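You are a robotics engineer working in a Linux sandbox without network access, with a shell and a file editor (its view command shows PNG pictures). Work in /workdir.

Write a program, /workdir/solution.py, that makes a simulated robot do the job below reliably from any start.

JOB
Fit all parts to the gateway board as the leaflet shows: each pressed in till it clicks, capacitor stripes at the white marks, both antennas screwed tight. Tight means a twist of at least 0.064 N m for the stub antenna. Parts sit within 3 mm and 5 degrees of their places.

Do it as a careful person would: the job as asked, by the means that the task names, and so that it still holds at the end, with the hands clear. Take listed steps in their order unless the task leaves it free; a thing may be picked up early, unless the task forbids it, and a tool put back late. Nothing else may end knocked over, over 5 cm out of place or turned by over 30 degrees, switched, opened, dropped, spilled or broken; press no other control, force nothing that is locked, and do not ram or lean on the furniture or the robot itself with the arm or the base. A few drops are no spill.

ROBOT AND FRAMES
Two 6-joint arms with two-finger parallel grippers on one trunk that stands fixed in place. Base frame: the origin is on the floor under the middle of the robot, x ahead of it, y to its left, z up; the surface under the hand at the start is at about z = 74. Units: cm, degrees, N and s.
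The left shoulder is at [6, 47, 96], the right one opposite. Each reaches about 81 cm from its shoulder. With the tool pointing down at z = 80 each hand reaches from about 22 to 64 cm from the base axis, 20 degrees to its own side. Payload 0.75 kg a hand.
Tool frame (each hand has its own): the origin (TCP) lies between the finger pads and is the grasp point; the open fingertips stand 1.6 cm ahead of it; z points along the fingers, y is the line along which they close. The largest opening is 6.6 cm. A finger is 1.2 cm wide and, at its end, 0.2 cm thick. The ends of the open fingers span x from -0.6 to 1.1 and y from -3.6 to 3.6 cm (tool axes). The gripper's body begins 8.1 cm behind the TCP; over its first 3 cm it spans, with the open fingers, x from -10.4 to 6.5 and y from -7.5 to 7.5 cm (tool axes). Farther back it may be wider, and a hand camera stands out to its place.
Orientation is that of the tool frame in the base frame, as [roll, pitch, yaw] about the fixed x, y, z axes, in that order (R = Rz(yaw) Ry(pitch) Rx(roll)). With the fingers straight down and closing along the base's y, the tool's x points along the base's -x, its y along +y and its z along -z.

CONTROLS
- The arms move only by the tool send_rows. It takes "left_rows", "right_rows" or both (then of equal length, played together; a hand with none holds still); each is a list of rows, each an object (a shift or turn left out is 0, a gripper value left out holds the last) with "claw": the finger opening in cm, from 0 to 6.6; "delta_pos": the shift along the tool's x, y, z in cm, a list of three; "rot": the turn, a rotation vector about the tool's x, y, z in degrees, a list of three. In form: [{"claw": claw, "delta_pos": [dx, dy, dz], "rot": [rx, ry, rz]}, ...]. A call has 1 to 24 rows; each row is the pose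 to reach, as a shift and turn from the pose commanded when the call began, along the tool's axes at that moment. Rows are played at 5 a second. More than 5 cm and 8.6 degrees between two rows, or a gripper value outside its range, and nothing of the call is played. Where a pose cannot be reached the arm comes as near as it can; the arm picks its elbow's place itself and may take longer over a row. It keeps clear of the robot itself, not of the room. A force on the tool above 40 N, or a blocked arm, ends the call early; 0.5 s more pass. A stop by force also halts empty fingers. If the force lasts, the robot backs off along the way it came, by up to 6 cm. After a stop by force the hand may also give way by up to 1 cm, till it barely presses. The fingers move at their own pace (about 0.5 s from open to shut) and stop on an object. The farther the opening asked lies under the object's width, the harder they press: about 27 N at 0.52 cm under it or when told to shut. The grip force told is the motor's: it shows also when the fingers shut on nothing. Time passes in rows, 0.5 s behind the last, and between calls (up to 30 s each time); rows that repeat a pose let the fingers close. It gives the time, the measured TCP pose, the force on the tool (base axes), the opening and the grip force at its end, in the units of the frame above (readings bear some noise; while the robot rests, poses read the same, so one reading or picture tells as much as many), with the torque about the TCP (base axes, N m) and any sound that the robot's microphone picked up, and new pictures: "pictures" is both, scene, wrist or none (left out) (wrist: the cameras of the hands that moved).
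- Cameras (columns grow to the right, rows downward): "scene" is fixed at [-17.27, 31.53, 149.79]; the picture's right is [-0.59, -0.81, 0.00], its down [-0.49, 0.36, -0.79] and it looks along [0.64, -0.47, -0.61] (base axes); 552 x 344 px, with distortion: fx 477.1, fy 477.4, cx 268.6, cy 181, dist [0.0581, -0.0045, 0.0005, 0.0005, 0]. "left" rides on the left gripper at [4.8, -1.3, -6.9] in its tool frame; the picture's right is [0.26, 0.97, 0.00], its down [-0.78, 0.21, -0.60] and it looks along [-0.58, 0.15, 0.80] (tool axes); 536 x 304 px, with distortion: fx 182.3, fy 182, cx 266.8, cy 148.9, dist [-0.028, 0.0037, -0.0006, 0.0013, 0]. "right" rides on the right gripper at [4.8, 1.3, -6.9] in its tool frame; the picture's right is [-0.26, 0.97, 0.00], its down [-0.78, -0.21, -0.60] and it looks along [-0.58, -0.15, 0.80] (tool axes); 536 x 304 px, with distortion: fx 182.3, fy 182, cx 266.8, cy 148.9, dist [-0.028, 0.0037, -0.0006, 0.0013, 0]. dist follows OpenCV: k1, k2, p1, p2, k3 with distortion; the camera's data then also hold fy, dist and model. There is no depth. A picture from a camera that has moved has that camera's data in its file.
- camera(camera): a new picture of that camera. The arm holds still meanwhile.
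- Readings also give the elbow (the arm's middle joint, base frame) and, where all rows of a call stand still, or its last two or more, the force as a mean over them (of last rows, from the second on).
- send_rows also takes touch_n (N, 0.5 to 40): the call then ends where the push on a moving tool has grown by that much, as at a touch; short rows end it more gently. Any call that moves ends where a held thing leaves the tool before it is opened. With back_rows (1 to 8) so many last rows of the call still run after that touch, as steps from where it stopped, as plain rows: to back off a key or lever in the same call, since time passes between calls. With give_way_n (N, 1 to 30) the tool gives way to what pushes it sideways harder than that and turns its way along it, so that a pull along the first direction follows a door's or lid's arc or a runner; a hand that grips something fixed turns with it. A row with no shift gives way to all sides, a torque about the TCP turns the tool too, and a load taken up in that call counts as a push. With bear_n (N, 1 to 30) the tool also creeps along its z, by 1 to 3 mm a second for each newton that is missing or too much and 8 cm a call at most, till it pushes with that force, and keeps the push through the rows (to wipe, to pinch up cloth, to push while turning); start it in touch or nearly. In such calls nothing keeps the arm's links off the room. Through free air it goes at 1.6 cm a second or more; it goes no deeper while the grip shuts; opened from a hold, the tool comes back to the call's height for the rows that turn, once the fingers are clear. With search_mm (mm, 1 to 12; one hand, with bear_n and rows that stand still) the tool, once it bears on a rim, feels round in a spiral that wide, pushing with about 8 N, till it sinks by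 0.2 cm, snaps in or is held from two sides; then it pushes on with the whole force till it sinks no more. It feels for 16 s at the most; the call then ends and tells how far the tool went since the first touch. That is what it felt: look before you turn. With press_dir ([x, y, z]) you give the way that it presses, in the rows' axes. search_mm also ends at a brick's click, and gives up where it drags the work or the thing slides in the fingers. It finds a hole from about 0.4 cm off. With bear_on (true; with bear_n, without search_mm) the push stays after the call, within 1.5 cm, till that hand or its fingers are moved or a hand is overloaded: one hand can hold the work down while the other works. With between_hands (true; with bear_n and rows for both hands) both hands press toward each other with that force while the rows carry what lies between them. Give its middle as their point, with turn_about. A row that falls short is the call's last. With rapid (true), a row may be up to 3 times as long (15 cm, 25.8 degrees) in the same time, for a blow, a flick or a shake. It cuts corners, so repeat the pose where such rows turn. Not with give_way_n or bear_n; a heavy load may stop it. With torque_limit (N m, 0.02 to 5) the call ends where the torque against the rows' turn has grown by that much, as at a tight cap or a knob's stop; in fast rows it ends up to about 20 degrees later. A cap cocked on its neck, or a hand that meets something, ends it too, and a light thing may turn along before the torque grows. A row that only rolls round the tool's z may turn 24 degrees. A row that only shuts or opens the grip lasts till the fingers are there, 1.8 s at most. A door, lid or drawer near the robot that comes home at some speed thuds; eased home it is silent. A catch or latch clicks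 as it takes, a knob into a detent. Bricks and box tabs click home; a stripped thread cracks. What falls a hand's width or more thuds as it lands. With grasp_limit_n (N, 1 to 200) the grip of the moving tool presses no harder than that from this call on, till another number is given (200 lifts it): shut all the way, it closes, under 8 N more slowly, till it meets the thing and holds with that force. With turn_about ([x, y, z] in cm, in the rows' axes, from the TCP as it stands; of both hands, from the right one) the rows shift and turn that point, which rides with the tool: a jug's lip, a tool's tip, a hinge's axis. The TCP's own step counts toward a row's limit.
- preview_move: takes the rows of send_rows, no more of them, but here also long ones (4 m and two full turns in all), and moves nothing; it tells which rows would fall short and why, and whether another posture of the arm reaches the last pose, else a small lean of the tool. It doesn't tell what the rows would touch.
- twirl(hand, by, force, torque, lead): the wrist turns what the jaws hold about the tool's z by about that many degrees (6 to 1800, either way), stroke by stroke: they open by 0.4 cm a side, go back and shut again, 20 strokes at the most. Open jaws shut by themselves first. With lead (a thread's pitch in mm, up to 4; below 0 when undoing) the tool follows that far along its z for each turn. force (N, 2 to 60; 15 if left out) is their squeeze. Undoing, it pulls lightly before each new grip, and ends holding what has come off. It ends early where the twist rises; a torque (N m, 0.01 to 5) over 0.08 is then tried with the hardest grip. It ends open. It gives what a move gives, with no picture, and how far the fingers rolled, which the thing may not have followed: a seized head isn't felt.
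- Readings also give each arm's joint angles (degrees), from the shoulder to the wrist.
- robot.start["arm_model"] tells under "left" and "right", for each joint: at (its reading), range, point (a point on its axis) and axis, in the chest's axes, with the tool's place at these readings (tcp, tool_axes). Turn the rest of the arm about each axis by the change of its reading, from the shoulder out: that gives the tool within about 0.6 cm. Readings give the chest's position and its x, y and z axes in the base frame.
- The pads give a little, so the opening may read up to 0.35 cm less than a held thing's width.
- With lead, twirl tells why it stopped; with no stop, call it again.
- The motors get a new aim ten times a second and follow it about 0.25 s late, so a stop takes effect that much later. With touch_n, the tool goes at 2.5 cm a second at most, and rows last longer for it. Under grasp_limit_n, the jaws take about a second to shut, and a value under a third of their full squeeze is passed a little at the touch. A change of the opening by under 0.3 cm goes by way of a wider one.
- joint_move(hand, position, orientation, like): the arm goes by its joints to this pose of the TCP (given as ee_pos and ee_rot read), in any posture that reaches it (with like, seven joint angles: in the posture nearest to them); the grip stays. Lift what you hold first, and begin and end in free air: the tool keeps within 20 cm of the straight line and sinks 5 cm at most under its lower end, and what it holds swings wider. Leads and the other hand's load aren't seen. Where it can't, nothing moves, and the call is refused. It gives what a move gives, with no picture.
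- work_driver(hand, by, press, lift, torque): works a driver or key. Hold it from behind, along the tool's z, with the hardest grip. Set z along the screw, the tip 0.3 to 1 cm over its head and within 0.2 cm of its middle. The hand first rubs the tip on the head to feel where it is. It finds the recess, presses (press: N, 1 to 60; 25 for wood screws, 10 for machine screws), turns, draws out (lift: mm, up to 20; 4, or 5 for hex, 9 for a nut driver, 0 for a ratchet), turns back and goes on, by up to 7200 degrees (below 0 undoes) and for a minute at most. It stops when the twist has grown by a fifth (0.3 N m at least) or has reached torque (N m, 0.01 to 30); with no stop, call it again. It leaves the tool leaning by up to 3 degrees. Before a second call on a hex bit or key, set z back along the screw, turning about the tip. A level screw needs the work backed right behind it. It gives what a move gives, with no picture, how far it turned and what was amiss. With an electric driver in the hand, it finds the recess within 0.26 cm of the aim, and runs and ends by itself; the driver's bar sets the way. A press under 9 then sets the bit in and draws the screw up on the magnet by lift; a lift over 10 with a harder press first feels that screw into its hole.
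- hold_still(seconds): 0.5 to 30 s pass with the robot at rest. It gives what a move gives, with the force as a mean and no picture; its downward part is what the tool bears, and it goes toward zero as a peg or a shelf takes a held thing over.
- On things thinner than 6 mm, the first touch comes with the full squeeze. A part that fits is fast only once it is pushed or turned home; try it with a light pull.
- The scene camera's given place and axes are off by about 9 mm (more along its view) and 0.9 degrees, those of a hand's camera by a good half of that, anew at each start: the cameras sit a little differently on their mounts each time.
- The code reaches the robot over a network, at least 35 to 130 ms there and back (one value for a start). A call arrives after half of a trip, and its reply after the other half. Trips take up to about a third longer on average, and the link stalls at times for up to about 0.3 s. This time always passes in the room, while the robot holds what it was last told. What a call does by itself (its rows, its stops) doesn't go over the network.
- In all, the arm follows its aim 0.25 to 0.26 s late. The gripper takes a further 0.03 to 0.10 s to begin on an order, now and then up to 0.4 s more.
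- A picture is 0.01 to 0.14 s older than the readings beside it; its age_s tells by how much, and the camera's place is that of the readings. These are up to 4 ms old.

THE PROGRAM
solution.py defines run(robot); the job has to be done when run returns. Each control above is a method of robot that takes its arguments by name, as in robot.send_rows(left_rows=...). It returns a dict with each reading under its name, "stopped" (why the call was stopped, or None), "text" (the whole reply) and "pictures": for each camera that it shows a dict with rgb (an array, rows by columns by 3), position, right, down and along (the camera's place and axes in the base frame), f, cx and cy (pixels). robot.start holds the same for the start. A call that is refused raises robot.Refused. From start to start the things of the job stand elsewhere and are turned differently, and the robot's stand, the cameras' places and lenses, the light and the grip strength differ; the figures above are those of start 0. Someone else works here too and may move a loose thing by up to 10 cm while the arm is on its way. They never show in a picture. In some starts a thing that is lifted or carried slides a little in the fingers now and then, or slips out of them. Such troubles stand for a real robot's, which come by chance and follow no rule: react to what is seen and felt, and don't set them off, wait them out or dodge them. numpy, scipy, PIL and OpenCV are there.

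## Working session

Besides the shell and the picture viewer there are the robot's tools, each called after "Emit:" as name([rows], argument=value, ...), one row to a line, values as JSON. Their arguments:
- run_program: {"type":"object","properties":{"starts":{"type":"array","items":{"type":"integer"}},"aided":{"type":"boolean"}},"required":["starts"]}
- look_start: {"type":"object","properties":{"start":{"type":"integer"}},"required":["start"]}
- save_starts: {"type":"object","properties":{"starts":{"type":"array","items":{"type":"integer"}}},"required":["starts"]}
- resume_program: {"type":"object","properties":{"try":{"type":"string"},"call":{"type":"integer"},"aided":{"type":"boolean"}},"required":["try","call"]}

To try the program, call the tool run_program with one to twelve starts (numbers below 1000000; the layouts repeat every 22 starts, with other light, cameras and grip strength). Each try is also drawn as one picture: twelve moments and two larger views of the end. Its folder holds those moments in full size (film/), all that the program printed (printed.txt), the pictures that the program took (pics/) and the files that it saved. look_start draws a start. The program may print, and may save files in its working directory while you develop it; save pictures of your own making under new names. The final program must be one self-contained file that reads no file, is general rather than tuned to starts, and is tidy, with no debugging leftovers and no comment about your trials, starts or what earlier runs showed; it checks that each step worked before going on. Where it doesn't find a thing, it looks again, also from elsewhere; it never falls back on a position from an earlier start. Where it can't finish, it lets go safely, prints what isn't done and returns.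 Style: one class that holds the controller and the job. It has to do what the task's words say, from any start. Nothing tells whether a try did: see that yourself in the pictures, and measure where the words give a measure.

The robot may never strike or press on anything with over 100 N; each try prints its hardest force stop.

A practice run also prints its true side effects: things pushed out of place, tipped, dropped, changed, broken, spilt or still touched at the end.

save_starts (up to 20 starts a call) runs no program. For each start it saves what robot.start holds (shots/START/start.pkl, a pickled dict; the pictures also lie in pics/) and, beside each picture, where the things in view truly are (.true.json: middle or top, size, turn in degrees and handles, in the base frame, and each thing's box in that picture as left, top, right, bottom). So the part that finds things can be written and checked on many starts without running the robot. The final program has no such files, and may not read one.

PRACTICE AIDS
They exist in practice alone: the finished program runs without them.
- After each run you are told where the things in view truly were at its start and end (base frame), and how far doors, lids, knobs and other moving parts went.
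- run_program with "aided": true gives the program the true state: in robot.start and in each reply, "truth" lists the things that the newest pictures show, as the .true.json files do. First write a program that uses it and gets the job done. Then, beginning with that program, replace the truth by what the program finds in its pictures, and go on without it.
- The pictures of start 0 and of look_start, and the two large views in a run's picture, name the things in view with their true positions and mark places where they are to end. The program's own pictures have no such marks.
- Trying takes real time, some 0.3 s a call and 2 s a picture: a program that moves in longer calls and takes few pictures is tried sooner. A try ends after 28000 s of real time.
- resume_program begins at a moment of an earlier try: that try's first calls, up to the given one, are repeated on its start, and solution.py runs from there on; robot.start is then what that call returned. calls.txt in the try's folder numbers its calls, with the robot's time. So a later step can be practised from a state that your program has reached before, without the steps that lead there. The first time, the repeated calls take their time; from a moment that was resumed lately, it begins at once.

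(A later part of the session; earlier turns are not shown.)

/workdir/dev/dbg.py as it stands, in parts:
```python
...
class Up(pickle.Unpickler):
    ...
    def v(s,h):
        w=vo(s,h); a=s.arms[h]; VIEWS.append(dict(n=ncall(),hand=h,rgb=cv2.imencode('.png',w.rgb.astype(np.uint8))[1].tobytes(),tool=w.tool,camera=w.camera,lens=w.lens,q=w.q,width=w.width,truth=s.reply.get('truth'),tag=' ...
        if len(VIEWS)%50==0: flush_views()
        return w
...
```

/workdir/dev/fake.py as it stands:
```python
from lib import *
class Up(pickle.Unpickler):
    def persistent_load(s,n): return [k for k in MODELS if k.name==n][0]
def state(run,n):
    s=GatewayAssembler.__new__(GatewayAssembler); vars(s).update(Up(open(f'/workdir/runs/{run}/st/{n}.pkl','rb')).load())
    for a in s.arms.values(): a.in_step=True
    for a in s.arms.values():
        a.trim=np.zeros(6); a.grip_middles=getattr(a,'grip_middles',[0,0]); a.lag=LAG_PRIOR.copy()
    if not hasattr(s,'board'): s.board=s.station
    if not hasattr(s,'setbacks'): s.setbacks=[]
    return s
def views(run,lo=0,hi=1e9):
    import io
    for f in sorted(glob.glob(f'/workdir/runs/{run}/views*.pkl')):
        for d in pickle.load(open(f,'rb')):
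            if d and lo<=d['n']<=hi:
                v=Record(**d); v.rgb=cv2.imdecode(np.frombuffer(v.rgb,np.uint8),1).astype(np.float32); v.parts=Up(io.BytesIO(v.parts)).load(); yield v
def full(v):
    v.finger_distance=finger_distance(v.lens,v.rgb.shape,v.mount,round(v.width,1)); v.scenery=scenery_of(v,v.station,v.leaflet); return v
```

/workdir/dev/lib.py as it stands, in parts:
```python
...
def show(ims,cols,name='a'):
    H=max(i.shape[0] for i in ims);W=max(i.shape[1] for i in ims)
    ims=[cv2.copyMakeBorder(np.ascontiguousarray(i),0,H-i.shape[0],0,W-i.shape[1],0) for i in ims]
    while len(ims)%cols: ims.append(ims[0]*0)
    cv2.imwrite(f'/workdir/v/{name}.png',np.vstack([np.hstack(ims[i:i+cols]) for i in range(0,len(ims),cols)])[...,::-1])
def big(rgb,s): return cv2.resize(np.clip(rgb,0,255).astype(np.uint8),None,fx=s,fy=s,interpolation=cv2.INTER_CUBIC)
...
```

```bash
cd /workdir/src; sed -n 258,289p m_motion.py; cd ../dev; cat cl.sh; ./cl.sh 026_start1 1135 1185 230
```

```text
                if room >= 1:
                    break
        if best[1] is None:
            raise Trouble("no free way for the %s hand" % hand)
        return best[1]

    def travel(self, hand, q, onward=(), **options):
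        """Goes to joint readings, and then on along a path; after a stop, a move by the joints first settles the command."""
        path, corners, down = (list(piece) for piece in self.find_way(hand, q))
        if not self.arms[hand].in_step:
            self.follow(hand, path or corners[:1])
            path = []
            with contextlib.suppress(self.robot.Refused):
                self.swing(hand, corners[0])
        for a, b in zip(corners, corners[1:]):
            steps = np.abs(difference(*(forward(hand, np.linspace(a, b, 21))[s] for s in (np.s_[1:], np.s_[:-1]))))
            count = 20 * max(np.linalg.norm(steps[:, :3], axis=1).max() / 4.2, np.linalg.norm(steps[:, 3:], axis=1).max() / 7.8)
            path += list(np.linspace(a, b, int(count) + 2)[1:])
        return self.follow(hand, path + down + list(onward), **options)

    def park(self, hand):
        """Takes an arm out of the other one's way."""
        if np.abs(self.arms[hand].q - PARKED).max() > 3:
            self.travel(hand, PARKED)

    def use(self, hand):
        self.park(HANDS[hand == "left"])

    def rest(self, hand, claw=None, **options):
        """Leaves the arm at ease where it is; the fingers may get another opening."""
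        return self.send(hand, [forward(hand, self.aim_for(hand, self.arms[hand].q, 0))], claw, **options)

#!/bin/bash
# cl.sh RUN from to: the calls' log
awk -v a=$2 -v b=$3 '/^  #/{n=substr($1,2)+0} n>=a&&n<=b' /workdir/runs/$1/log.txt | sed -E 's/np.float64//g; s/  */ /g; s/-0\. /0 /g; s/\. / /g; s/\.\]/]/g; s/\[ /[/g; s/ t[0-9.]+ / /; s/array//; s/\([0-9.]+s\)//' | cut -c1-${4:-170}
 #1135 creep/line_up r* [6.08 -11.93 1.68] rv [-0.3 -0.7 0 ] F [4 1 -2] w 1.09 26.3 stops so far: 1, the hardest at 40 N
 #1136 dip/touch_down r* [5.83 -11.94 1.12] rv [-0.4 0.2 0 ] F [-11 -1 5] w 1.08 26.1 stops so far: 1, the hardest at 40 N
 #1137 bear/feel_in r* [5.86 -11.96 1.11] rv [-0.5 0.3 0 ] F [-9 -1 10] w 1.09 26.6 stops so far: 1, the hardest at 40 N
 #1138 bear/feel_in r* [5.86 -11.94 1.08] rv [-0.4 0.3 0 ] F [-7 -1 14] w 1.09 26.2 stops so far: 1, the hardest at 40 N
 #1139 bear/feel_in r* [5.82 -12 1 ] rv [-0.5 0.5 0 ] F [-7 -2 20] w 1.09 26.2 stops so far: 1, the hardest at 40 N
 #1140 dip/hop r* [5.86 -12.01 1.22] rv [-0.5 0.5 0 ] F [-1 -1 -6] w 1.09 26.8 stops so far: 1, the hardest at 40 N
 #1141 dip/hop r* [5.91 -12.02 1.31] rv [-0.6 0.4 0 ] F [0 -1 -6] w 1.09 26.7 stops so far: 1, the hardest at 40 N
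 #1142 dip/hop r* [5.91 -12.01 1.49] rv [-0.5 0.3 0 ] F [0 0 -6] w 1.09 26.7 stops so far: 1, the hardest at 40 N
 #1143 creep/line_up r* [6.22 -11.86 1.57] rv [-0.2 -0.4 0.3] F [-1 -1 -1] w 1.06 27.0 stops so far: 1, the hardest at 40 N
 #1144 creep/line_up r* [6.16 -11.88 1.58] rv [-0.2 -0.2 0.1] F [4 0 -1] w 1.06 26.8 stops so far: 1, the hardest at 40 N
 #1145 creep/line_up r* [6.14 -12.11 1.58] rv [-0.7 -0.1 0.1] F [4 -1 -2] w 1.06 27.1 stops so far: 1, the hardest at 40 N
 #1146 creep/line_up r* [6.06 -11.91 1.57] rv [-0.3 0 0.1] F [4 0 -3] w 1.06 26.8 stops so far: 1, the hardest at 40 N
 #1147 dip/touch_down r* [5.77 -11.93 1.03] rv [-0.3 0.9 0.2] F [-9 -1 5] w 1.06 26.9 stops so far: 1, the hardest at 40 N
 #1148 bear/feel_in r* [5.78 -11.93 1.02] rv [-0.3 0.9 0.2] F [-2 0 10] w 1.06 27.4 stops so far: 1, the hardest at 40 N
 #1149 bear/feel_in r* [5.79 -11.94 1 ] rv [-0.3 0.9 0.2] F [-2 0 14] w 1.06 27.1 stops so far: 1, the hardest at 40 N
 #1150 bear/feel_in r* [5.66 -12.02 0.84] rv [-0.5 1 0.3] F [4 0 19] w 1.06 26.8 stops so far: 1, the hardest at 40 N
 #1151 dip/hop r* [5.62 -12.08 1.51] rv [-0.6 0.9 0.3] F [1 0 -6] w 1.06 27.2 stops so far: 1, the hardest at 40 N
 #1152 creep/line_up r* [5.89 -11.9 1.52] rv [-0.2 0.2 0.1] F [-3 -1 -1] w 1.06 26.9 stops so far: 1, the hardest at 40 N
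 #1153 creep/line_up r* [6.12 -11.91 1.54] rv [-0.2 -0.4 0.2] F [2 0 -2] w 1.06 27.4 stops so far: 1, the hardest at 40 N
 #1154 dip/touch_down r* [5.95 -11.97 0.97] rv [-0.3 0.2 0.2] F [-5 0 2] w 1.06 26.7 stops so far: 1, the hardest at 40 N
 #1155 bear/feel_in r* [6 -11.95 0.91] rv [-0.3 0.1 0.2] F [-2 0 5] w 1.06 27.3 stops so far: 1, the hardest at 40 N
FEEL_IN antenna True off [0.08 0.01 0.38 -0.41 0.34 0.04] depth 0.70 
 #1156 creep/press_home r* [6 -11.95 0.9 ] rv [-0.3 0.1 0.2] F [-12 -2 8] w 1.06 26.7 stops so far: 1, the hardest at 40 N
 #1157 bear/press_home r* [6.01 -11.95 0.9 ] rv [-0.3 0.1 0.2] F [-7 0 7] w 1.06 27.1 stops so far: 1, the hardest at 40 N
PRESS_HOME antenna False off [0.09 0.01 0.37 -0.41 0.34 0.04] 
 #1158 rest/stands_in r* [6.01 -11.96 0.9 ] rv [-0.3 0.1 0.2] F [5 0 0] w 1.06 27.1 stops so far: 1, the hardest at 40 N
REFIT 1 [0 0 0 0 0 -0] 
STANDS_IN True 
 #1159 let_go/insert r [6.52 -11.67 4.21] z [0 -0.01 -1 ] F [5 0 -1] w 2.5 0.0 stops so far: 1, the hardest at 40 N
 #1160 lift/let_go r [6.47 -11.71 7.69] z [0 -0.01 -1 ] F [-2 -1 -6] w 2.5 0.1 stops so far: 1, the hardest at 40 N
CHECKPOINT 1160 strokes cpu 194
PLAN_STROKES ('ANT2', 'right', 0, np.int64(176), 1.3) 
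 #1161 rest/tighten r [6.52 -11.74 7.73] z [0 -0.01 -1 ] F [5 0 -1] w 2.5 0.1 stops so far: 1, the hardest at 40 N
 #1162 travel/go_over r [5.91 -11.63 3.97] z [0.01 0 -1 ] F [3 0 3] w 2.5 0.0 stops so far: 1, the hardest at 40 N
 #1163 creep/stroke r [5.75 -11.8 2.3 ] z [0 0 -1] F [2 0 2] w 2.5 0.1 stops so far: 1, the hardest at 40 N
 #1164 creep/line_up r [5.38 -11.85 2.21] z [-0.01 -0.01 -1 ] F [-7 -1 -2] w 2.5 0.1 stops so far: 1, the hardest at 40 N
 #1165 creep/line_up r [5.67 -11.72 2.26] z [0 0 -1] F [-4 0 -0] w 2.5 0.1 stops so far: 1, the hardest at 40 N
 #1166 stroke/tighten r [5.79 -11.76 2.27] z [0.01 0 -1 ] F [3 -1 -1] w 2.5 0.1 stops so far: 1, the hardest at 40 N
 #1167 stroke/tighten r [5.94 -11.68 2.24] z [0.01 0 -1 ] F [-6 -2 3] w 2.5 0.2 stops so far: 1, the hardest at 40 N
 #1168 stroke/tighten r [5.75 -11.57 2.25] z [0 0 -1] F [-7 -2 0] w 2.5 0.1 stops so far: 1, the hardest at 40 N
 #1169 stroke/tighten r [5.86 -11.54 2.26] z [0 0 -1] F [-10 -1 2] w 2.5 0.1 stops so far: 1, the hardest at 40 N
 #1170 stroke/tighten r [6.07 -11.56 2.26] z [0 0 -1] F [-8 -1 2] w 2.5 0.0 stops so far: 1, the hardest at 40 N
 #1171 stroke/tighten r [6.18 -11.59 2.29] z [0 0 -1] F [-12 -1 2] w 2.5 0.0 stops so far: 1, the hardest at 40 N
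 #1172 stroke/tighten r [6.35 -11.61 2.42] z [0.01 0 -1 ] F [-5 -1 2] w 2.5 0.0 stops so far: 1, the hardest at 40 N
 #1173 stroke/tighten r [6.26 -11.7 2.14] z [0 0 -1] F [-3 -1 2] w 2.5 0.2 stops so far: 1, the hardest at 40 N
 #1174 stroke/tighten r [6.28 -11.77 2.15] z [0 0 -1] F [-3 0 -2] w 2.5 0.1 stops so far: 1, the hardest at 40 N
 #1175 stroke/tighten r [6.3 -11.87 2.25] z [0 0 -1] F [10 1 -5] w 2.5 0.1 stops so far: 1, the hardest at 40 N
 #1176 stroke/tighten r [6.15 -11.93 2.27] z [-0.01 0 -1 ] F [0 -1 -2] w 2.5 0.1 stops so far: 1, the hardest at 40 N
 #1177 rest/stroke r [6.21 -11.93 2.3 ] z [0 0 -1] F [1 0 -1] w 2.5 0.0 stops so far: 1, the hardest at 40 N
 #1178 stroke/tighten r [5.87 -11.61 2.61] z [0 0 -1] F [13 2 -4] w 2.5 0.0 stops so far: 1, the hardest at 40 N
STROKE ([7, 12, 14, 12, 8, 6, 10, 13, 9, 10, 15], False) 
 #1179 creep/stroke r [5.71 -11.77 2.31] z [0.01 -0.01 -1 ] F [2 0 4] w 2.5 0.1 stops so far: 1, the hardest at 40 N
 #1180 creep/line_up r [5.47 -11.82 2.32] z [-0.01 -0.01 -1 ] F [-8 0 0] w 2.5 0.0 stops so far: 1, the hardest at 40 N
 #1181 creep/line_up r [5.56 -11.71 2.37] z [0 0 -1] F [-6 -1 0] w 2.5 0.1 stops so far: 1, the hardest at 40 N
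 #1182 rest/stroke r [5.64 -11.9 2.38] z [0 -0.01 -1 ] F [2 -1 -0] w 0.54 29.0 stops so far: 1, the hardest at 40 N
TROUBLE the antenna is not between the fingers
 #1183 rest/recover r [5.77 -11.86 2.38] z [0.01 -0.01 -1 ] F [0 -1 -1] w 1.53 0.0 stops so far: 1, the hardest at 40 N
 #1184 lift/recover r [5.84 -11.89 4.89] z [0.01 -0.01 -1 ] F [-2 0 -6] w 1.53 0.0 stops so far: 1, the hardest at 40 N
CHECKPOINT 1184 strokes cpu 195
PLAN_STROKES ('ANT2', 'right', 0, np.int64(176), 1.3) 
 #1185 rest/tighten r [6.02 -11.88 4.94] z [0.02 -0.01 -1 ] F [4 1 -1] w 2.44 0.0 stops so far: 1, the hardest at 40 N
```

```bash
cd /workdir/dev; cat t55.py; ls /workdir/runs/026_start1 | head -30; ./cl.sh 026_start1 1105 1135 200; cat /workdir/src/b_parts.py
```

```text
from fake import *
import sys
run=sys.argv[1]; ns=[int(x) for x in sys.argv[2].split(',')]; ims=[]
for v in views(run):
    if v.n in ns:
        im=big(v.rgb[10:250,130:450],2); cv2.putText(im,f'{v.n} {v.tag[:30]}',(4,16),0,.55,(255,255,0),2); ims.append(im)
show(ims,3)
calls.pkl
calls.txt
film
film.png
log.txt
pics
printed.txt
solution.py
st
views00.pkl
views01.pkl
views02.pkl
views03.pkl
views04.pkl
views05.pkl
 #1105 creep/line_up r [5.93 11.92 2.51] z [-0.14 0.22 -0.96] F [-5 -2 -1] w 2.4 0.1 stops so far: 1, the hardest at 40 N
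 #1106 rest/stroke r [6.01 11.97 2.65] z [-0.14 0.23 -0.96] F [-3 -1 0] w 1.19 29.3 stops so far: 1, the hardest at 40 N
 #1107 stroke/tighten r [6.09 12.02 2.5 ] z [-0.06 0.25 -0.97] F [13 5 0] w 1.19 29.4 stops so far: 1, the hardest at 40 N
 #1108 stroke/tighten r [6.08 12.01 2.51] z [0.02 0.26 -0.97] F [14 5 1] w 1.19 28.9 stops so far: 1, the hardest at 40 N
 #1109 stroke/tighten r [6.1 12.03 2.49] z [0.08 0.25 -0.97] F [13 6 0] w 1.19 29.1 stops so far: 1, the hardest at 40 N
 #1110 rest/stroke r [6.07 12.01 2.4 ] z [0.09 0.25 -0.97] F [0 0 -1] w 2.43 0.0 stops so far: 1, the hardest at 40 N
 #1111 stroke/tighten r [5.98 11.92 2.5 ] z [-0.13 0.22 -0.97] F [-16 -8 2] w 2.43 0.0 stops so far: 1, the hardest at 40 N
STROKE ([21, 28, 37], np.True_) 
 #1112 creep/stroke r [5.84 11.97 2.12] z [-0.13 0.22 -0.97] F [-15 -7 3] w 2.43 0.2 stops so far: 1, the hardest at 40 N
 #1113 creep/line_up r [5.92 11.89 2.15] z [-0.13 0.22 -0.97] F [-10 -4 -1] w 2.43 0.1 stops so far: 1, the hardest at 40 N
 #1114 rest/stroke r [6.07 11.96 2.14] z [-0.12 0.22 -0.97] F [3 2 -0] w 1.22 29.0 stops so far: 1, the hardest at 40 N
 #1115 stroke/tighten r [6.01 12.05 2.15] z [-0.06 0.25 -0.97] F [18 8 0] w 1.26 29.1 stops so far: 1, the hardest at 40 N
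 #1116 stroke/tighten r [6.02 11.87 2.15] z [0.01 0.26 -0.97] F [15 8 -0] w 1.26 29.5 stops so far: 1, the hardest at 40 N
 #1117 stroke/tighten r [5.98 11.85 2.13] z [0.08 0.24 -0.97] F [15 7 -1] w 1.2 29.0 stops so far: 1, the hardest at 40 N
 #1118 rest/stroke r [6 11.86 2.15] z [0.08 0.24 -0.97] F [3 1 -2] w 2.43 0.0 stops so far: 1, the hardest at 40 N
 #1119 stroke/tighten r [6.03 11.92 2.5 ] z [-0.12 0.22 -0.97] F [-16 -8 2] w 2.43 0.1 stops so far: 1, the hardest at 40 N
STROKE ([37, 14, 35], np.True_) 
 #1120 lift/tighten r [6.05 11.9 9.07] z [-0.12 0.22 -0.97] F [-2 0 -6] w 2.43 0.2 stops so far: 1, the hardest at 40 N
CHECKPOINT 1120 antenna [43.5 -8.8 77.3] up[0 0.01 1 ] m0.16 cpu 190
 #1121 travel/look_from r [-3.06 20.24 5.12] z [-0.21 0 -0.98] F [6 6 2] w 2.43 0.0 stops so far: 1, the hardest at 40 N
 #1122 rest/look_from r [-2.98 20.23 5.53] z [-0.21 0 -0.98] F [-12 -10 -0] w 6.61 0.1 stops so far: 1, the hardest at 40 N
 #1123 travel/look_from r [-6.26 22.85 5.27] z [0.29 -0.51 -0.81] F [-11 -18 3] w 6.61 0.0 stops so far: 1, the hardest at 40 N
PERCEIVE antenna [43.6 -8.8 77.3] up[0.01 0 1 ] m0.62 ex 
CHECKPOINT 1123 antenna [43.6 -8.8 77.3] up[0.01 0 1 ] m0.62 ex cpu 191
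PLAN antenna [43.6 -8.8 77.3] up[0.01 0 1 ] m0.62 ex -> right ANT2 more0 slant 0>0 w1.13+1.4 tip[0.1 0.06 1.7 ] y[-0.5 0.87 0 ] camup -0.0>0.0 
 #1124 travel/go_over r [-6.04 21.62 10.73] z [0.09 -0.23 -0.97] F [12 16 -1] w 6.61 0.0 stops so far: 1, the hardest at 40 N
 #1125 travel/go_over r [-4.62 21.23 3.8 ] z [0 0 -1] F [3 2 4] w 6.61 0.1 stops so far: 1, the hardest at 40 N
 #1126 rest/pick r [-4.66 21.17 3.7 ] z [0 0 -1] F [5 6 -3] w 2.48 0.1 stops so far: 1, the hardest at 40 N
 #1127 creep/pick r [-4.86 21.12 2.04] z [-0.01 0.02 -1 ] F [1 3 3] w 2.48 0.0 stops so far: 1, the hardest at 40 N
 #1128 creep/pick r [-4.86 21.04 1.13] z [-0.01 0.01 -1 ] F [-6 -6 3] w 2.48 0.1 stops so far: 1, the hardest at 40 N
 #1129 rest/pick r [-4.88 21.03 1.18] z [-0.02 0.01 -1 ] F [-6 -7 0] w 1.09 26.3 stops so far: 1, the hardest at 40 N
 #1130 lift/pick r* [-4.54 21.27 0.94] rv [2 -0.7 173 ] F [0 2 -6] w 1.09 26.9 stops so far: 1, the hardest at 40 N
REFIT 1 [-0.02 0 -0.02 0 -0.08 0 ] 
 #1131 travel/go_over r* [4.36 4.12 8.32] rv [0.6 0 82.7] F [13 6 -1] w 1.09 26.8 stops so far: 1, the hardest at 40 N
 #1132 travel/go_over r* [6.01 -11.86 2.46] rv [-0.2 -0.3 0.1] F [2 0 4] w 1.09 26.5 stops so far: 1, the hardest at 40 N
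REFIT 1 [0 0 0 0 0 0] 
SIGHT_SOCKET seat [5.92 -11.96 0.54] fix [-0.01 -0.06 0.04] part-seat [0.09 0.1 1.92 -0.26 -0.08 -0.02] 
 #1133 creep/insert r* [5.93 -11.88 1.74] rv [-0.2 -0.3 0.1] F [1 1 4] w 1.09 26.1 stops so far: 1, the hardest at 40 N
REFIT 1 [0 0 0 0 0 -0] 
SIGHT_SOCKET seat [5.92 -11.95 0.53] fix [-0.01 -0.05 0.03] part-seat [0 0.08 1.21 -0.31 -0.07 -0.06] 
 #1134 creep/line_up r* [6.02 -12.06 1.67] rv [-0.6 -0.5 0.2] F [3 0 -2] w 1.09 26.8 stops so far: 1, the hardest at 40 N
 #1135 creep/line_up r* [6.08 -11.93 1.68] rv [-0.3 -0.7 0 ] F [4 1 -2] w 1.09 26.3 stops so far: 1, the hardest at 40 N


# ---------------------------------------------------------------- the parts
# Each part's frame has the station's axes when the part is seated, and its origin at the part's lowest end.

# Clouds of each material's colours in (warmth, tint, lightness): the middle, and the spread's triangular root.
COLOURS = (
    ("mat", (-22, -1, 53), (3.6, 0.4, 2.3, -8.1, -0.3, 16.2)),
    ("mat", (-23, -1, 89), (2.9, 0.0, 1.5, 2.2, -1.6, 15.7)),
    ("mat", (-18, -2, 126), (3.9, 0.0, 1.2, 9.4, -1.4, 10.1)),
    ("tray", (21, 17, 45), (6.9, 2.9, 2.7, -1.7, 5.5, 23.1)),
    ("tray", (19, 16, 92), (3.6, 0.8, 1.8, -8.5, -6.1, 15.0)),
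    ("tray", (11, 10, 134), (4.2, 2.4, 1.9, -8.8, -4.7, 9.5)),
    ("orange", (57, 6, 54), (15.1, -2.4, 3.8, 2.9, -4.1, 20.6)),
    ("orange", (58, -8, 108), (20.2, -4.0, 5.6, -15.5, -8.3, 8.8)),
    ("red", (65, 41, 53), (15.1, 6.4, 2.9, 4.5, -12.9, 21.6)),
    ("blue", (-60, -4, 82), (10.7, 1.0, 4.5, 14.8, -23.7, 13.5)),
    ("navy", (-41, 12, 58), (10.7, 0.5, 3.9, 1.3, -6.4, 28.9)),
    ("green", (-10, -34, 39), (7.2, -0.7, 8.4, -2.5, -15.4, 24.5)),
    ("green", (-3, -32, 108), (4.2, 2.9, 10.7, 5.2, 13.6, 13.0)),
    ("white", (2, 1, 111), (3.0, 0.1, 1.4, -1.7, 0.5, 14.0)),
    ("white", (2, 0, 142), (2.7, 0.3, 1.2, -1.1, -1.8, 12.2)),
    ("black", (-2, 3, -1), (6.1, 1.5, 2.2, -0.3, 5.6, 27.8)),
    ("gold", (32, -11, 73), (11.6, -2.3, 2.9, -3.8, -10.6, 38.8)),
    ("purple", (-12, 38, 58), (8.0, 0.0, 11.0, 0.0, 0.0, 30.0)))
MAT_COLOUR = np.array([0.85, 1.0, 1.12])
PLAIN = list(dict.fromkeys(name for name, _, _ in COLOURS))
# How much a colour speaks for a material, where that is not the usual: for its own colour and against all others.
LIKENESS = {
    "white": dict(navy=-1), "black": dict(green=-0.6), "green": dict(black=-0.2, gold=0.3), "purple": dict(navy=0.3),
    "navy": dict(blue=0.3, black=0, purple=0.3, white=-0.5), "blue": dict(navy=0.3, white=0), "red": dict(white=0, orange=0),
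    "orange": dict(gold=0.3, red=0.3, white=-0.2), "gold": dict(white=0.2, black=0.1, green=0.3, orange=0, mat=-0.4, tray=-0.4),
    "pale": dict(white=1, mat=-0.3, tray=-0.3, navy=-1), "mirror": dict(white=0.2, mat=0, tray=0, navy=-0.7),
    "disc": dict(white=0.8, mat=0.2, tray=0.2, gold=0.5, black=0.2, navy=-1), "fin": dict(black=1, mat=-0.4, tray=-0.4),
    "shade": dict(black=0.4, gold=0.3, orange=0.1, mat=-0.1, tray=-0.1), "print": dict(white=1, black=0.5),
    "hole": dict(green=0.8, gold=1.2, black=1.5), "screw": dict(green=0.8, white=1.5, gold=1, black=1, mat=0.5, tray=0.5),
    "pin": dict(white=1, mat=0, tray=0, navy=0, black=0, green=0)}
MATERIALS = list(dict.fromkeys(PLAIN + list(LIKENESS)))
EVIDENCE = np.array([[LIKENESS.get(material, {}).get(seen, 1 if seen == material else -1 if k < 2 else -0.4)
                      for material in MATERIALS] + [0] for k, seen in enumerate(PLAIN)], np.float32)
# Details that show as small dark (-1) or bright (1) spots, and how much that counts.
SPOTS = {"print": (-1, 1.0), "hole": (-1, 0.7), "screw": (1, 0.7), "pin": (1, 3.0)}


def even_directions(count):
    height, around = 1 - (2 * np.arange(count) + 1) / count, np.arange(count) * np.pi * (3 - np.sqrt(5))
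    return np.c_[np.sqrt(1 - height ** 2)[:, None] * np.c_[np.cos(around), np.sin(around)], height]


DIRECTIONS = even_directions(150)


def first_piece(pieces, origin, rays):
    """The number of the piece that each ray meets first (-1 for none), and after how many ray lengths."""
    depths = np.array([entry(piece, origin, rays) for piece in pieces])
    return np.where(np.isfinite(depths.min(0)), depths.argmin(0), -1), depths.min(0)


def surface_samples(pieces, count):
    """Points over the pieces, with the area that each stands for and the directions it is seen from."""
    rng = np.random.default_rng(0)
    sides = [np.cross(*(piece.triangles[:, i] - piece.triangles[:, 0] for i in (1, 2))) / 2 for piece in pieces]
    areas = [np.linalg.norm(side, axis=1) for side in sides]
    shares = np.array([area.sum() ** 0.75 for area in areas])
    points, normals, materials = [], [], []
    for piece, area, n in zip(pieces, areas, np.ceil(count * shares / shares.sum()).astype(int)):
        corners = piece.triangles[np.searchsorted(np.cumsum(area), (np.arange(n) + 0.5) / n * area.sum())]
        s, t = np.sqrt((np.arange(n) * 0.7549 + rng.random()) % 1), (np.arange(n) * 0.5698 + rng.random()) % 1
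        spots = (np.c_[1 - s, s * (1 - t), s * t][..., None] * corners).sum(1)
        face = (spots @ piece.planes[:, :3].T + piece.planes[:, 3]).argmax(1)
        points.append(spots)
        normals.append(piece.planes[face, :3] * area.sum() / max(n, 1))
        materials += [MATERIALS.index(piece.material)] * n
    points, normals = np.concatenate(points), np.concatenate(normals)
    seen = np.array([first_piece(pieces, 100 * d, points - 100 * d)[1] > 0.9999 for d in DIRECTIONS])
    facing = DIRECTIONS @ unit(normals).T > 0
    kept = (seen & facing).any(0)
    palette, layers = np.unique(np.array(materials)[kept], return_inverse=True)
    return Record(points=points[kept], normals=normals[kept], palette=palette, layers=layers, seen=(seen | ~facing)[:, kept])


def edge_samples(pieces):
    """Points along the pieces' edges, with their directions, the normals of the two faces and the piece's number."""
    rows = []
    for number, piece in enumerate(pieces):
        if np.sort(np.ptp(piece.vertices, axis=0))[1] > 0.2:
            for line, sides in zip(piece.lines, piece.sides):
                if np.linalg.norm(line[1] - line[0]) > 0.14:
                    rows += [(*found, piece.planes[sides, :3], number) for found in zip(*along_lines([line], 0.25))]
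    return Record(**dict(zip(("points", "directions", "normals", "pieces"), map(np.array, zip(*rows)))))


def resting(corners, middle, up):
    """The pose in which a body lies on a level floor with this direction up and its middle over the origin."""
    up = unit(np.array(up, float))
    axis = unit(np.cross(up, EZ)) if abs(up[2]) < 1 else EX
    return pose(-((corners - middle) @ up).min() * EZ, about(axis, slant(-up))) @ pose(-middle)


def model(name, sockets, colour, pieces, bulk, symmetry, ups, seat, cylinder=False):
    """A kind of part: its visible pieces, the plain bodies that enclose it and how often it repeats in a turn."""
    corners = np.concatenate([piece.vertices for piece in pieces])
    return Record(name=name, sockets=sockets, colour=colour, pieces=pieces, bulk=bulk, hull=solid(corners),
                  rests=np.array([resting(corners, bulk[0].vertices.mean(0), up) for up in ups]),
                  height=corners[:, 2].max(), area=np.sort(np.ptp(bulk[0].vertices, axis=0))[::2].prod(),
                  symmetry=about(EZ, np.arange(0, 360, 360 // symmetry)),
                  materials=np.array([MATERIALS.index(piece.material) for piece in pieces] + [-1]),
                  samples=surface_samples(pieces, 260), edges=edge_samples(pieces), seat=np.array(seat),
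                  cylinder=cylinder, grasps=None)


def shield_can(name, socket, x, y):
    pieces = [block(x - 0.02, y - 0.02, (0, 1.19), "mirror"), block(x - 0.02, y - 0.02, (1.19, 1.2), "white")]
    return model(name, [socket], "white", pieces, [block(x, y, (0, 1.2))], 4 if x == y else 2, [EZ, -EZ], (0, 0, 0))


def heat_sink():
    fins = [block(2.58, y, (0.22, 2.0), "black") for y in ((-1.22, -1.12), (1.12, 1.22))] + [block(2.5, 2.24, (0.22, 1.96), "fin")]
    return model("heat sink", ["U1", "U2"], "black", [block(2.58, 4.37, (0, 0.22), "black")] + fins,
                 [block(2.6, 2.46, (0, 2.0)), block(2.6, 4.4, (0, 0.25))], 2, [EZ, EX, -EZ], (0, 0, 0.07))


def fuse(colour, socket):
    pieces = [block(1.78, 0.38, (0.65, 1.72), colour), block(1.88, 0.48, (1.72, 1.88), colour)]
    pieces += [block(x, 0.06, (0, 0.65), "pale") for x in ((-0.72, -0.2), (0.2, 0.72))]
    return model(colour + " fuse", [socket], colour, pieces, [block(1.85, 0.5, (0.65, 1.9)), block(1.44, 0.08, (0, 0.65))], 2, [(0, 1, 0.055)], (0, 0, 0.2))


def terminal_plug(ways, socket):
    bulk = [block((-0.66, 0.69), 0.762 * ways - 0.03, (0.9, 2.49), "green"), block((-0.25, 0.65), 0.762 * ways - 0.2, (0, 0.9), "green")]
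    pieces = list(bulk)
    for y in 0.762 * (np.arange(ways) - (ways - 1) / 2):
        pieces += [block((-0.67, -0.66), (y - 0.22, y + 0.22), (1.28, 1.8), "hole"),
                   rod(0.45, (2.49, 2.5), "screw", (0.1, y), 8)]
    return model("%d-way plug" % ways, [socket], "green", pieces, bulk, 1, [EZ, EX, -EX, EY, -EY, -EZ], (-0.28, 0, 0.08))


def relay():
    pieces = [block(2.3, 1.5, (1.08, 3.35), "orange"), block(2.24, 1.44, (0.82, 1.08), "shade")]
    pieces += [block(x, (y - 0.03, y + 0.03), (0, 0.8), "shade") for x in ((-0.85, -0.3), (0.3, 0.85)) for y in (-0.4, 0.4)]
    return model("relay", ["K1", "K2", "K3"], "orange", pieces, [block(2.4, 1.6, (0.8, 3.4)), block(1.7, 0.88, (0, 0.8))], 2, [EZ, EX, EY, -EZ], (-0.05, 0, 0.18))


def capacitor():
    body = solid(np.r_[rod(2.14, (0.65, 3.52)).vertices, rod(2.04, (0.6, 3.57)).vertices], "navy")
    arc = np.radians(np.linspace(-24, 24, 4))
    stripe = solid([(-r * np.cos(a), r * np.sin(a), z) for a in arc for r in (0.86, 1.09) for z in (0.62, 3.575)], "pale")
    pieces = [body, stripe, rod(1.6, (3.57, 3.58), "disc")] + [rod(0.17, (0, 0.6), "pin", (x, 0), 5) for x in (-0.5, 0.5)]
    return model("capacitor", ["C1", "C2"], "navy", pieces, [rod(2.18, (0.6, 3.6)), block(1.15, 0.15, (0, 0.6))], 1,
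                 [*about(EZ, np.arange(0, 360, 30)) @ EX, -EZ], (0, 0, -0.55), True)


def radio_card(colour, socket, key):
    pieces = [block(1.1, 3.37, (0.7, 3.49), "white"), block(0.95, 3.1, (3.49, 3.5), colour)]
    pieces += [block(0.16, y, (0, 0.7), "gold") for y in ((-1.4, key - 0.25), (key + 0.25, 1.4))]
    pieces += [block((-0.56, -0.55), 1.9, (1.35, 2.0), "print"), block((-0.56, -0.55), 2.3, (2.35, 2.8), "print")]
    return model(colour + " radio card", [socket], "white", pieces, [block(1.16, 3.4, (0.7, 3.5)), block(0.16, 2.8, (0, 0.7))], 1, [-EX, EX, EY, -EY, -EZ], (0, 0, 0.2))


def antenna():
    pieces = [rod((1.15, 1.0), (1.0, 5.7), "black", sides=12), rod(1.4, (0, 1.0), "black", sides=12)]
    bulk = [rod(1.13, (1.3, 3.3), sides=12), pieces[1], rod(1.13, (1.0, 5.8), sides=12)]
    return model("antenna", ["ANT1", "ANT2"], "black", pieces, bulk, 12, [EZ, (1, 0, 0.05)], (0, 0, 0.5), True)


# The leaflet's steps, in order.
STEPS = ([shield_can("medium can", "SH1", 2.9, 3.7), shield_can("small can", "SH2", 2.7, 2.7),
          shield_can("long can", "SH3", 2.5, 4.9)], [heat_sink()], [fuse("red", "F1"), fuse("blue", "F2")],
         [terminal_plug(3, "J1"), terminal_plug(4, "J2"), terminal_plug(5, "J3")], [relay()], [capacitor()],
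         [radio_card("orange", "M1", 0.5), radio_card("purple", "M2", -0.5)], [antenna()])
MODELS = [kind for step in STEPS for kind in step]
```

```bash
cd /workdir/dev; python3 - <<'E'
from fake import *
for run,lo,hi in (('026_start1',1120,1200),('026_start11',880,930)):
    print([ (v.n,v.tag[:20]) for v in views(run,lo,hi)])
E
./cl.sh 026_start11 868 925 170 | grep -v stroke/tighten
```

```text
[(1122, 'rest/look_from/exami'), (1123, 'travel/look_from/exa'), (1125, 'travel/go_over/pick/'), (1130, 'lift/pick/advance/at'), (1132, 'travel/go_over/inser'), (1133, 'creep/insert/advance'), (1158, 'rest/stands_in/inser'), (1162, 'travel/go_over/tight'), (1186, 'travel/go_over/tight')]
[(881, 'lift/pick/advance/at'), (883, 'travel/go_over/inser'), (884, 'creep/insert/advance'), (901, 'rest/stands_in/inser'), (905, 'travel/go_over/tight'), (927, 'travel/go_over/tight')]
 #869 rest/stroke l [5.89 12.25 3.58] z [0.3 -0.44 -0.85] F [11 -9 -4] w 2.45 0.1 
STROKE ([24, 24, 20], np.True_) 
 #871 lift/tighten l [5.66 11.96 10.43] z [0.52 -0.07 -0.85] F [0 -2 -7] w 2.45 0.1 
CHECKPOINT 871 antenna [43.3 -45.2 77.2] up[0.01 0 1 ] m0.43 cpu 169
 #872 travel/park l [-18.44 56.91 21.51] z [0.02 -0.02 -1 ] F [6 -2 2] w 2.45 0.0 
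 #873 travel/look_from r [-4.73 -33.99 5.19] z [0.1 -0.18 -0.98] F [-7 -2 3] w 4.3 0.0 
 #874 rest/look_from r [-4.62 -33.98 5.2 ] z [0.11 -0.18 -0.98] F [4 0 -2] w 6.6 0.1 
 #875 travel/look_from r [-3.5 -33.64 4.95] z [-0.2 -0.35 -0.91] F [1 1 4] w 6.6 0.0 
PERCEIVE antenna [43.3 -45.2 77.3] up[0 0 1] m0.71 ex 
CHECKPOINT 875 antenna [43.3 -45.2 77.3] up[0 0 1] m0.71 ex cpu 170
PLAN antenna [43.3 -45.2 77.3] up[0 0 1] m0.71 ex -> right ANT2 more0 slant 0>0 w1.13+1.4 tip[-0.1 0.06 1.7 ] y[-0.5 -0.87 0 ] camup 0.0>0.0 
 #876 travel/go_over r [-4.05 -34.89 3.59] z [0 0 -1] F [1 0 3] w 6.6 0.2 
 #877 rest/pick r [-4.14 -34.92 3.58] z [-0.01 0 -1 ] F [-2 0 -2] w 2.58 0.1 
 #878 creep/pick r [-4.07 -35.02 2.02] z [-0.01 0 -1 ] F [-3 0 4] w 2.58 0.0 
 #879 creep/pick r [-4.04 -35.04 1.03] z [-0.01 0 -1 ] F [1 1 3] w 2.58 0.0 
 #880 rest/pick r [-4.11 -35.05 1.02] z [-0.01 0.01 -1 ] F [-4 0 -1] w 1.07 29.9 
 #881 lift/pick r* [-4.65 -34.81 0.76] rv [-1.1 0.7 -171.4] F [0 1 -7] w 1.07 29.5 
REFIT 1 [-0.01 0 0 0 -0.12 0 ] 
 #882 travel/go_over r* [2.78 -25.1 3.09] rv [-0.2 0.4 -70.7] F [-9 -3 2] w 1.07 29.6 
 #883 travel/go_over r* [5.94 -11.87 2.45] rv [0.1 -0.3 30 ] F [-1 0 4] w 1.07 29.6 
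REFIT 1 [0 0 0 0 0 0] 
SIGHT_SOCKET seat [5.96 -11.6 0.32] fix [0.03 0.3 -0.18] part-seat [-0.02 -0.27 2.13 0.12 0.01 -0.11] 
 #884 creep/insert r* [6.05 -11.66 1.57] rv [0 -0.5 29.9] F [-2 -2 2] w 1.07 29.3 
REFIT 1 [0 0 0 0 0 -0] 
SIGHT_SOCKET seat [5.95 -11.64 0.39] fix [0.02 0.26 -0.11] part-seat [0.1 -0.02 1.17 0.14 -0.14 -0.1 ] 
 #885 creep/line_up r* [6.03 -11.6 1.51] rv [0.2 -0.5 30.1] F [1 1 -1] w 1.06 29.5 
 #886 creep/line_up r* [6.08 -11.61 1.53] rv [0.2 -0.6 30.2] F [2 0 -0] w 1.06 29.3 
 #887 dip/touch_down r* [6.03 -11.63 1.2 ] rv [0 -0.2 30.2] F [-12 -6 7] w 1.06 29.1 
 #888 bear/feel_in r* [6.02 -11.61 1.2 ] rv [0 -0.1 30.2] F [-9 -5 7] w 1.06 29.2 
 #889 bear/feel_in r* [6.01 -11.62 1.18] rv [0 0.1 30.2] F [-1 -1 14] w 1.06 29.0 
 #890 bear/feel_in r* [5.86 -11.57 1.04] rv [-0.1 0.4 30.4] F [-1 -1 19] w 1.11 30.1 
 #891 bear/feel_in r* [5.63 -11.57 0.71] rv [-0.3 0.9 30.5] F [-4 -1 24] w 1.11 30.4 
 #892 dip/hop r* [5.79 -11.44 1.32] rv [0 0.5 30.5] F [1 1 -6] w 1.11 29.9 
 #893 dip/hop r* [5.84 -11.41 1.46] rv [-0.1 0.3 30.5] F [6 4 -5] w 1.11 30.6 
 #894 creep/line_up r* [5.91 -11.62 1.48] rv [-0.6 0.2 30.4] F [-6 -3 -2] w 1.11 29.7 
 #895 creep/line_up r* [6.07 -11.59 1.65] rv [-0.7 0 29.7] F [-10 -3 -1] w 1.11 29.9 
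 #896 dip/touch_down r* [5.99 -11.62 0.88] rv [-0.8 0.3 29.7] F [-1 0 3] w 1.11 30.3 
 #897 bear/feel_in r* [5.97 -11.65 0.8 ] rv [-0.8 0.4 29.7] F [7 4 9] w 1.11 30.2 
 #898 bear/feel_in r* [5.91 -11.64 0.75] rv [-1 0.4 29.8] F [-4 -2 15] w 1.11 30.3 
FEEL_IN antenna True off [-0.03 0 0.36 -1.04 0.46 -0.21] depth 0.70 
 #899 creep/press_home r* [5.91 -11.63 0.77] rv [-1 0.4 29.8] F [-10 -4 10] w 1.11 29.8 
 #900 bear/press_home r* [5.97 -11.57 0.8 ] rv [-0.9 0.2 29.8] F [6 3 9] w 1.11 30.4 
PRESS_HOME antenna False off [0.03 0.07 0.41 -0.94 0.26 -0.21] 
 #901 rest/stands_in r* [5.96 -11.57 0.83] rv [-0.8 0.1 29.8] F [10 6 0] w 1.11 30.8 
REFIT 1 [0 0 0 0 0 0] 
STANDS_IN True 
 #902 let_go/insert r [5.51 -11.5 3.96] z [0.01 -0.01 -1 ] F [10 5 -1] w 2.49 0.1 
 #903 lift/let_go r [5.48 -11.54 7.4 ] z [0.01 -0.02 -1 ] F [2 1 -7] w 2.49 0.1 
CHECKPOINT 903 strokes cpu 173
PLAN_STROKES ('ANT2', 'right', 0, np.int64(176), 1.3) 
 #904 rest/tighten r [5.58 -11.54 7.5 ] z [0.01 -0.01 -1 ] F [8 3 -2] w 2.49 0.1 
 #905 travel/go_over r [6.18 -11.56 3.74] z [0 0 -1] F [0 0 4] w 2.49 0.2 
 #906 creep/stroke r [6.12 -11.63 2.04] z [0 0 -1] F [-1 -1 3] w 2.49 0.1 
 #918 rest/stroke r [5.81 -12.22 2.15] z [0 0 -1] F [0 0 -1] w 2.49 0.0 
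STROKE ([6, 15, 13, 10, 8, 7, 9, 2, 11, 6, 7], False) 
 #920 creep/stroke r [6.05 -11.62 1.78] z [-0.01 0 -1 ] F [-13 -6 2] w 2.49 0.0 
 #921 creep/line_up r [6.31 -11.54 1.89] z [0 0 -1] F [7 4 -1] w 2.49 0.0 
 #922 creep/line_up r [6.21 -11.66 1.9 ] z [0 0 -1] F [6 3 -1] w 2.49 0.0 
 #923 rest/stroke r [6.17 -11.73 1.97] z [0 -0.01 -1 ] F [6 3 -1] w 0.51 33.2 
TROUBLE the antenna is not between the fingers
 #924 rest/recover r [6.19 -11.75 1.98] z [0 -0.01 -1 ] F [7 3 -2] w 1.56 0.0 
 #925 lift/recover r [6.08 -11.81 4.43] z [0 -0.01 -1 ] F [2 1 -6] w 1.56 0.0 
CHECKPOINT 925 strokes cpu 174
PLAN_STROKES ('ANT2', 'right', 0, np.int64(176), 1.3) 
```

```bash
cd /workdir/dev; python3 - <<'E'
from fake import *
ims=[]
for run,ns in (('026_start1',(1132,1133,1158,1162,1186)),('026_start11',(884,901,905,927))):
    for v in views(run,min(ns),max(ns)):
        if v.n in ns:
            im=big(v.rgb[10:250,130:450],2); cv2.putText(im,f'{run} {v.n} {v.tag[:20]}',(4,16),0,.55,(255,255,0),2); ims.append(im)
show(ims,3)
E
```

```text
(no output)
```

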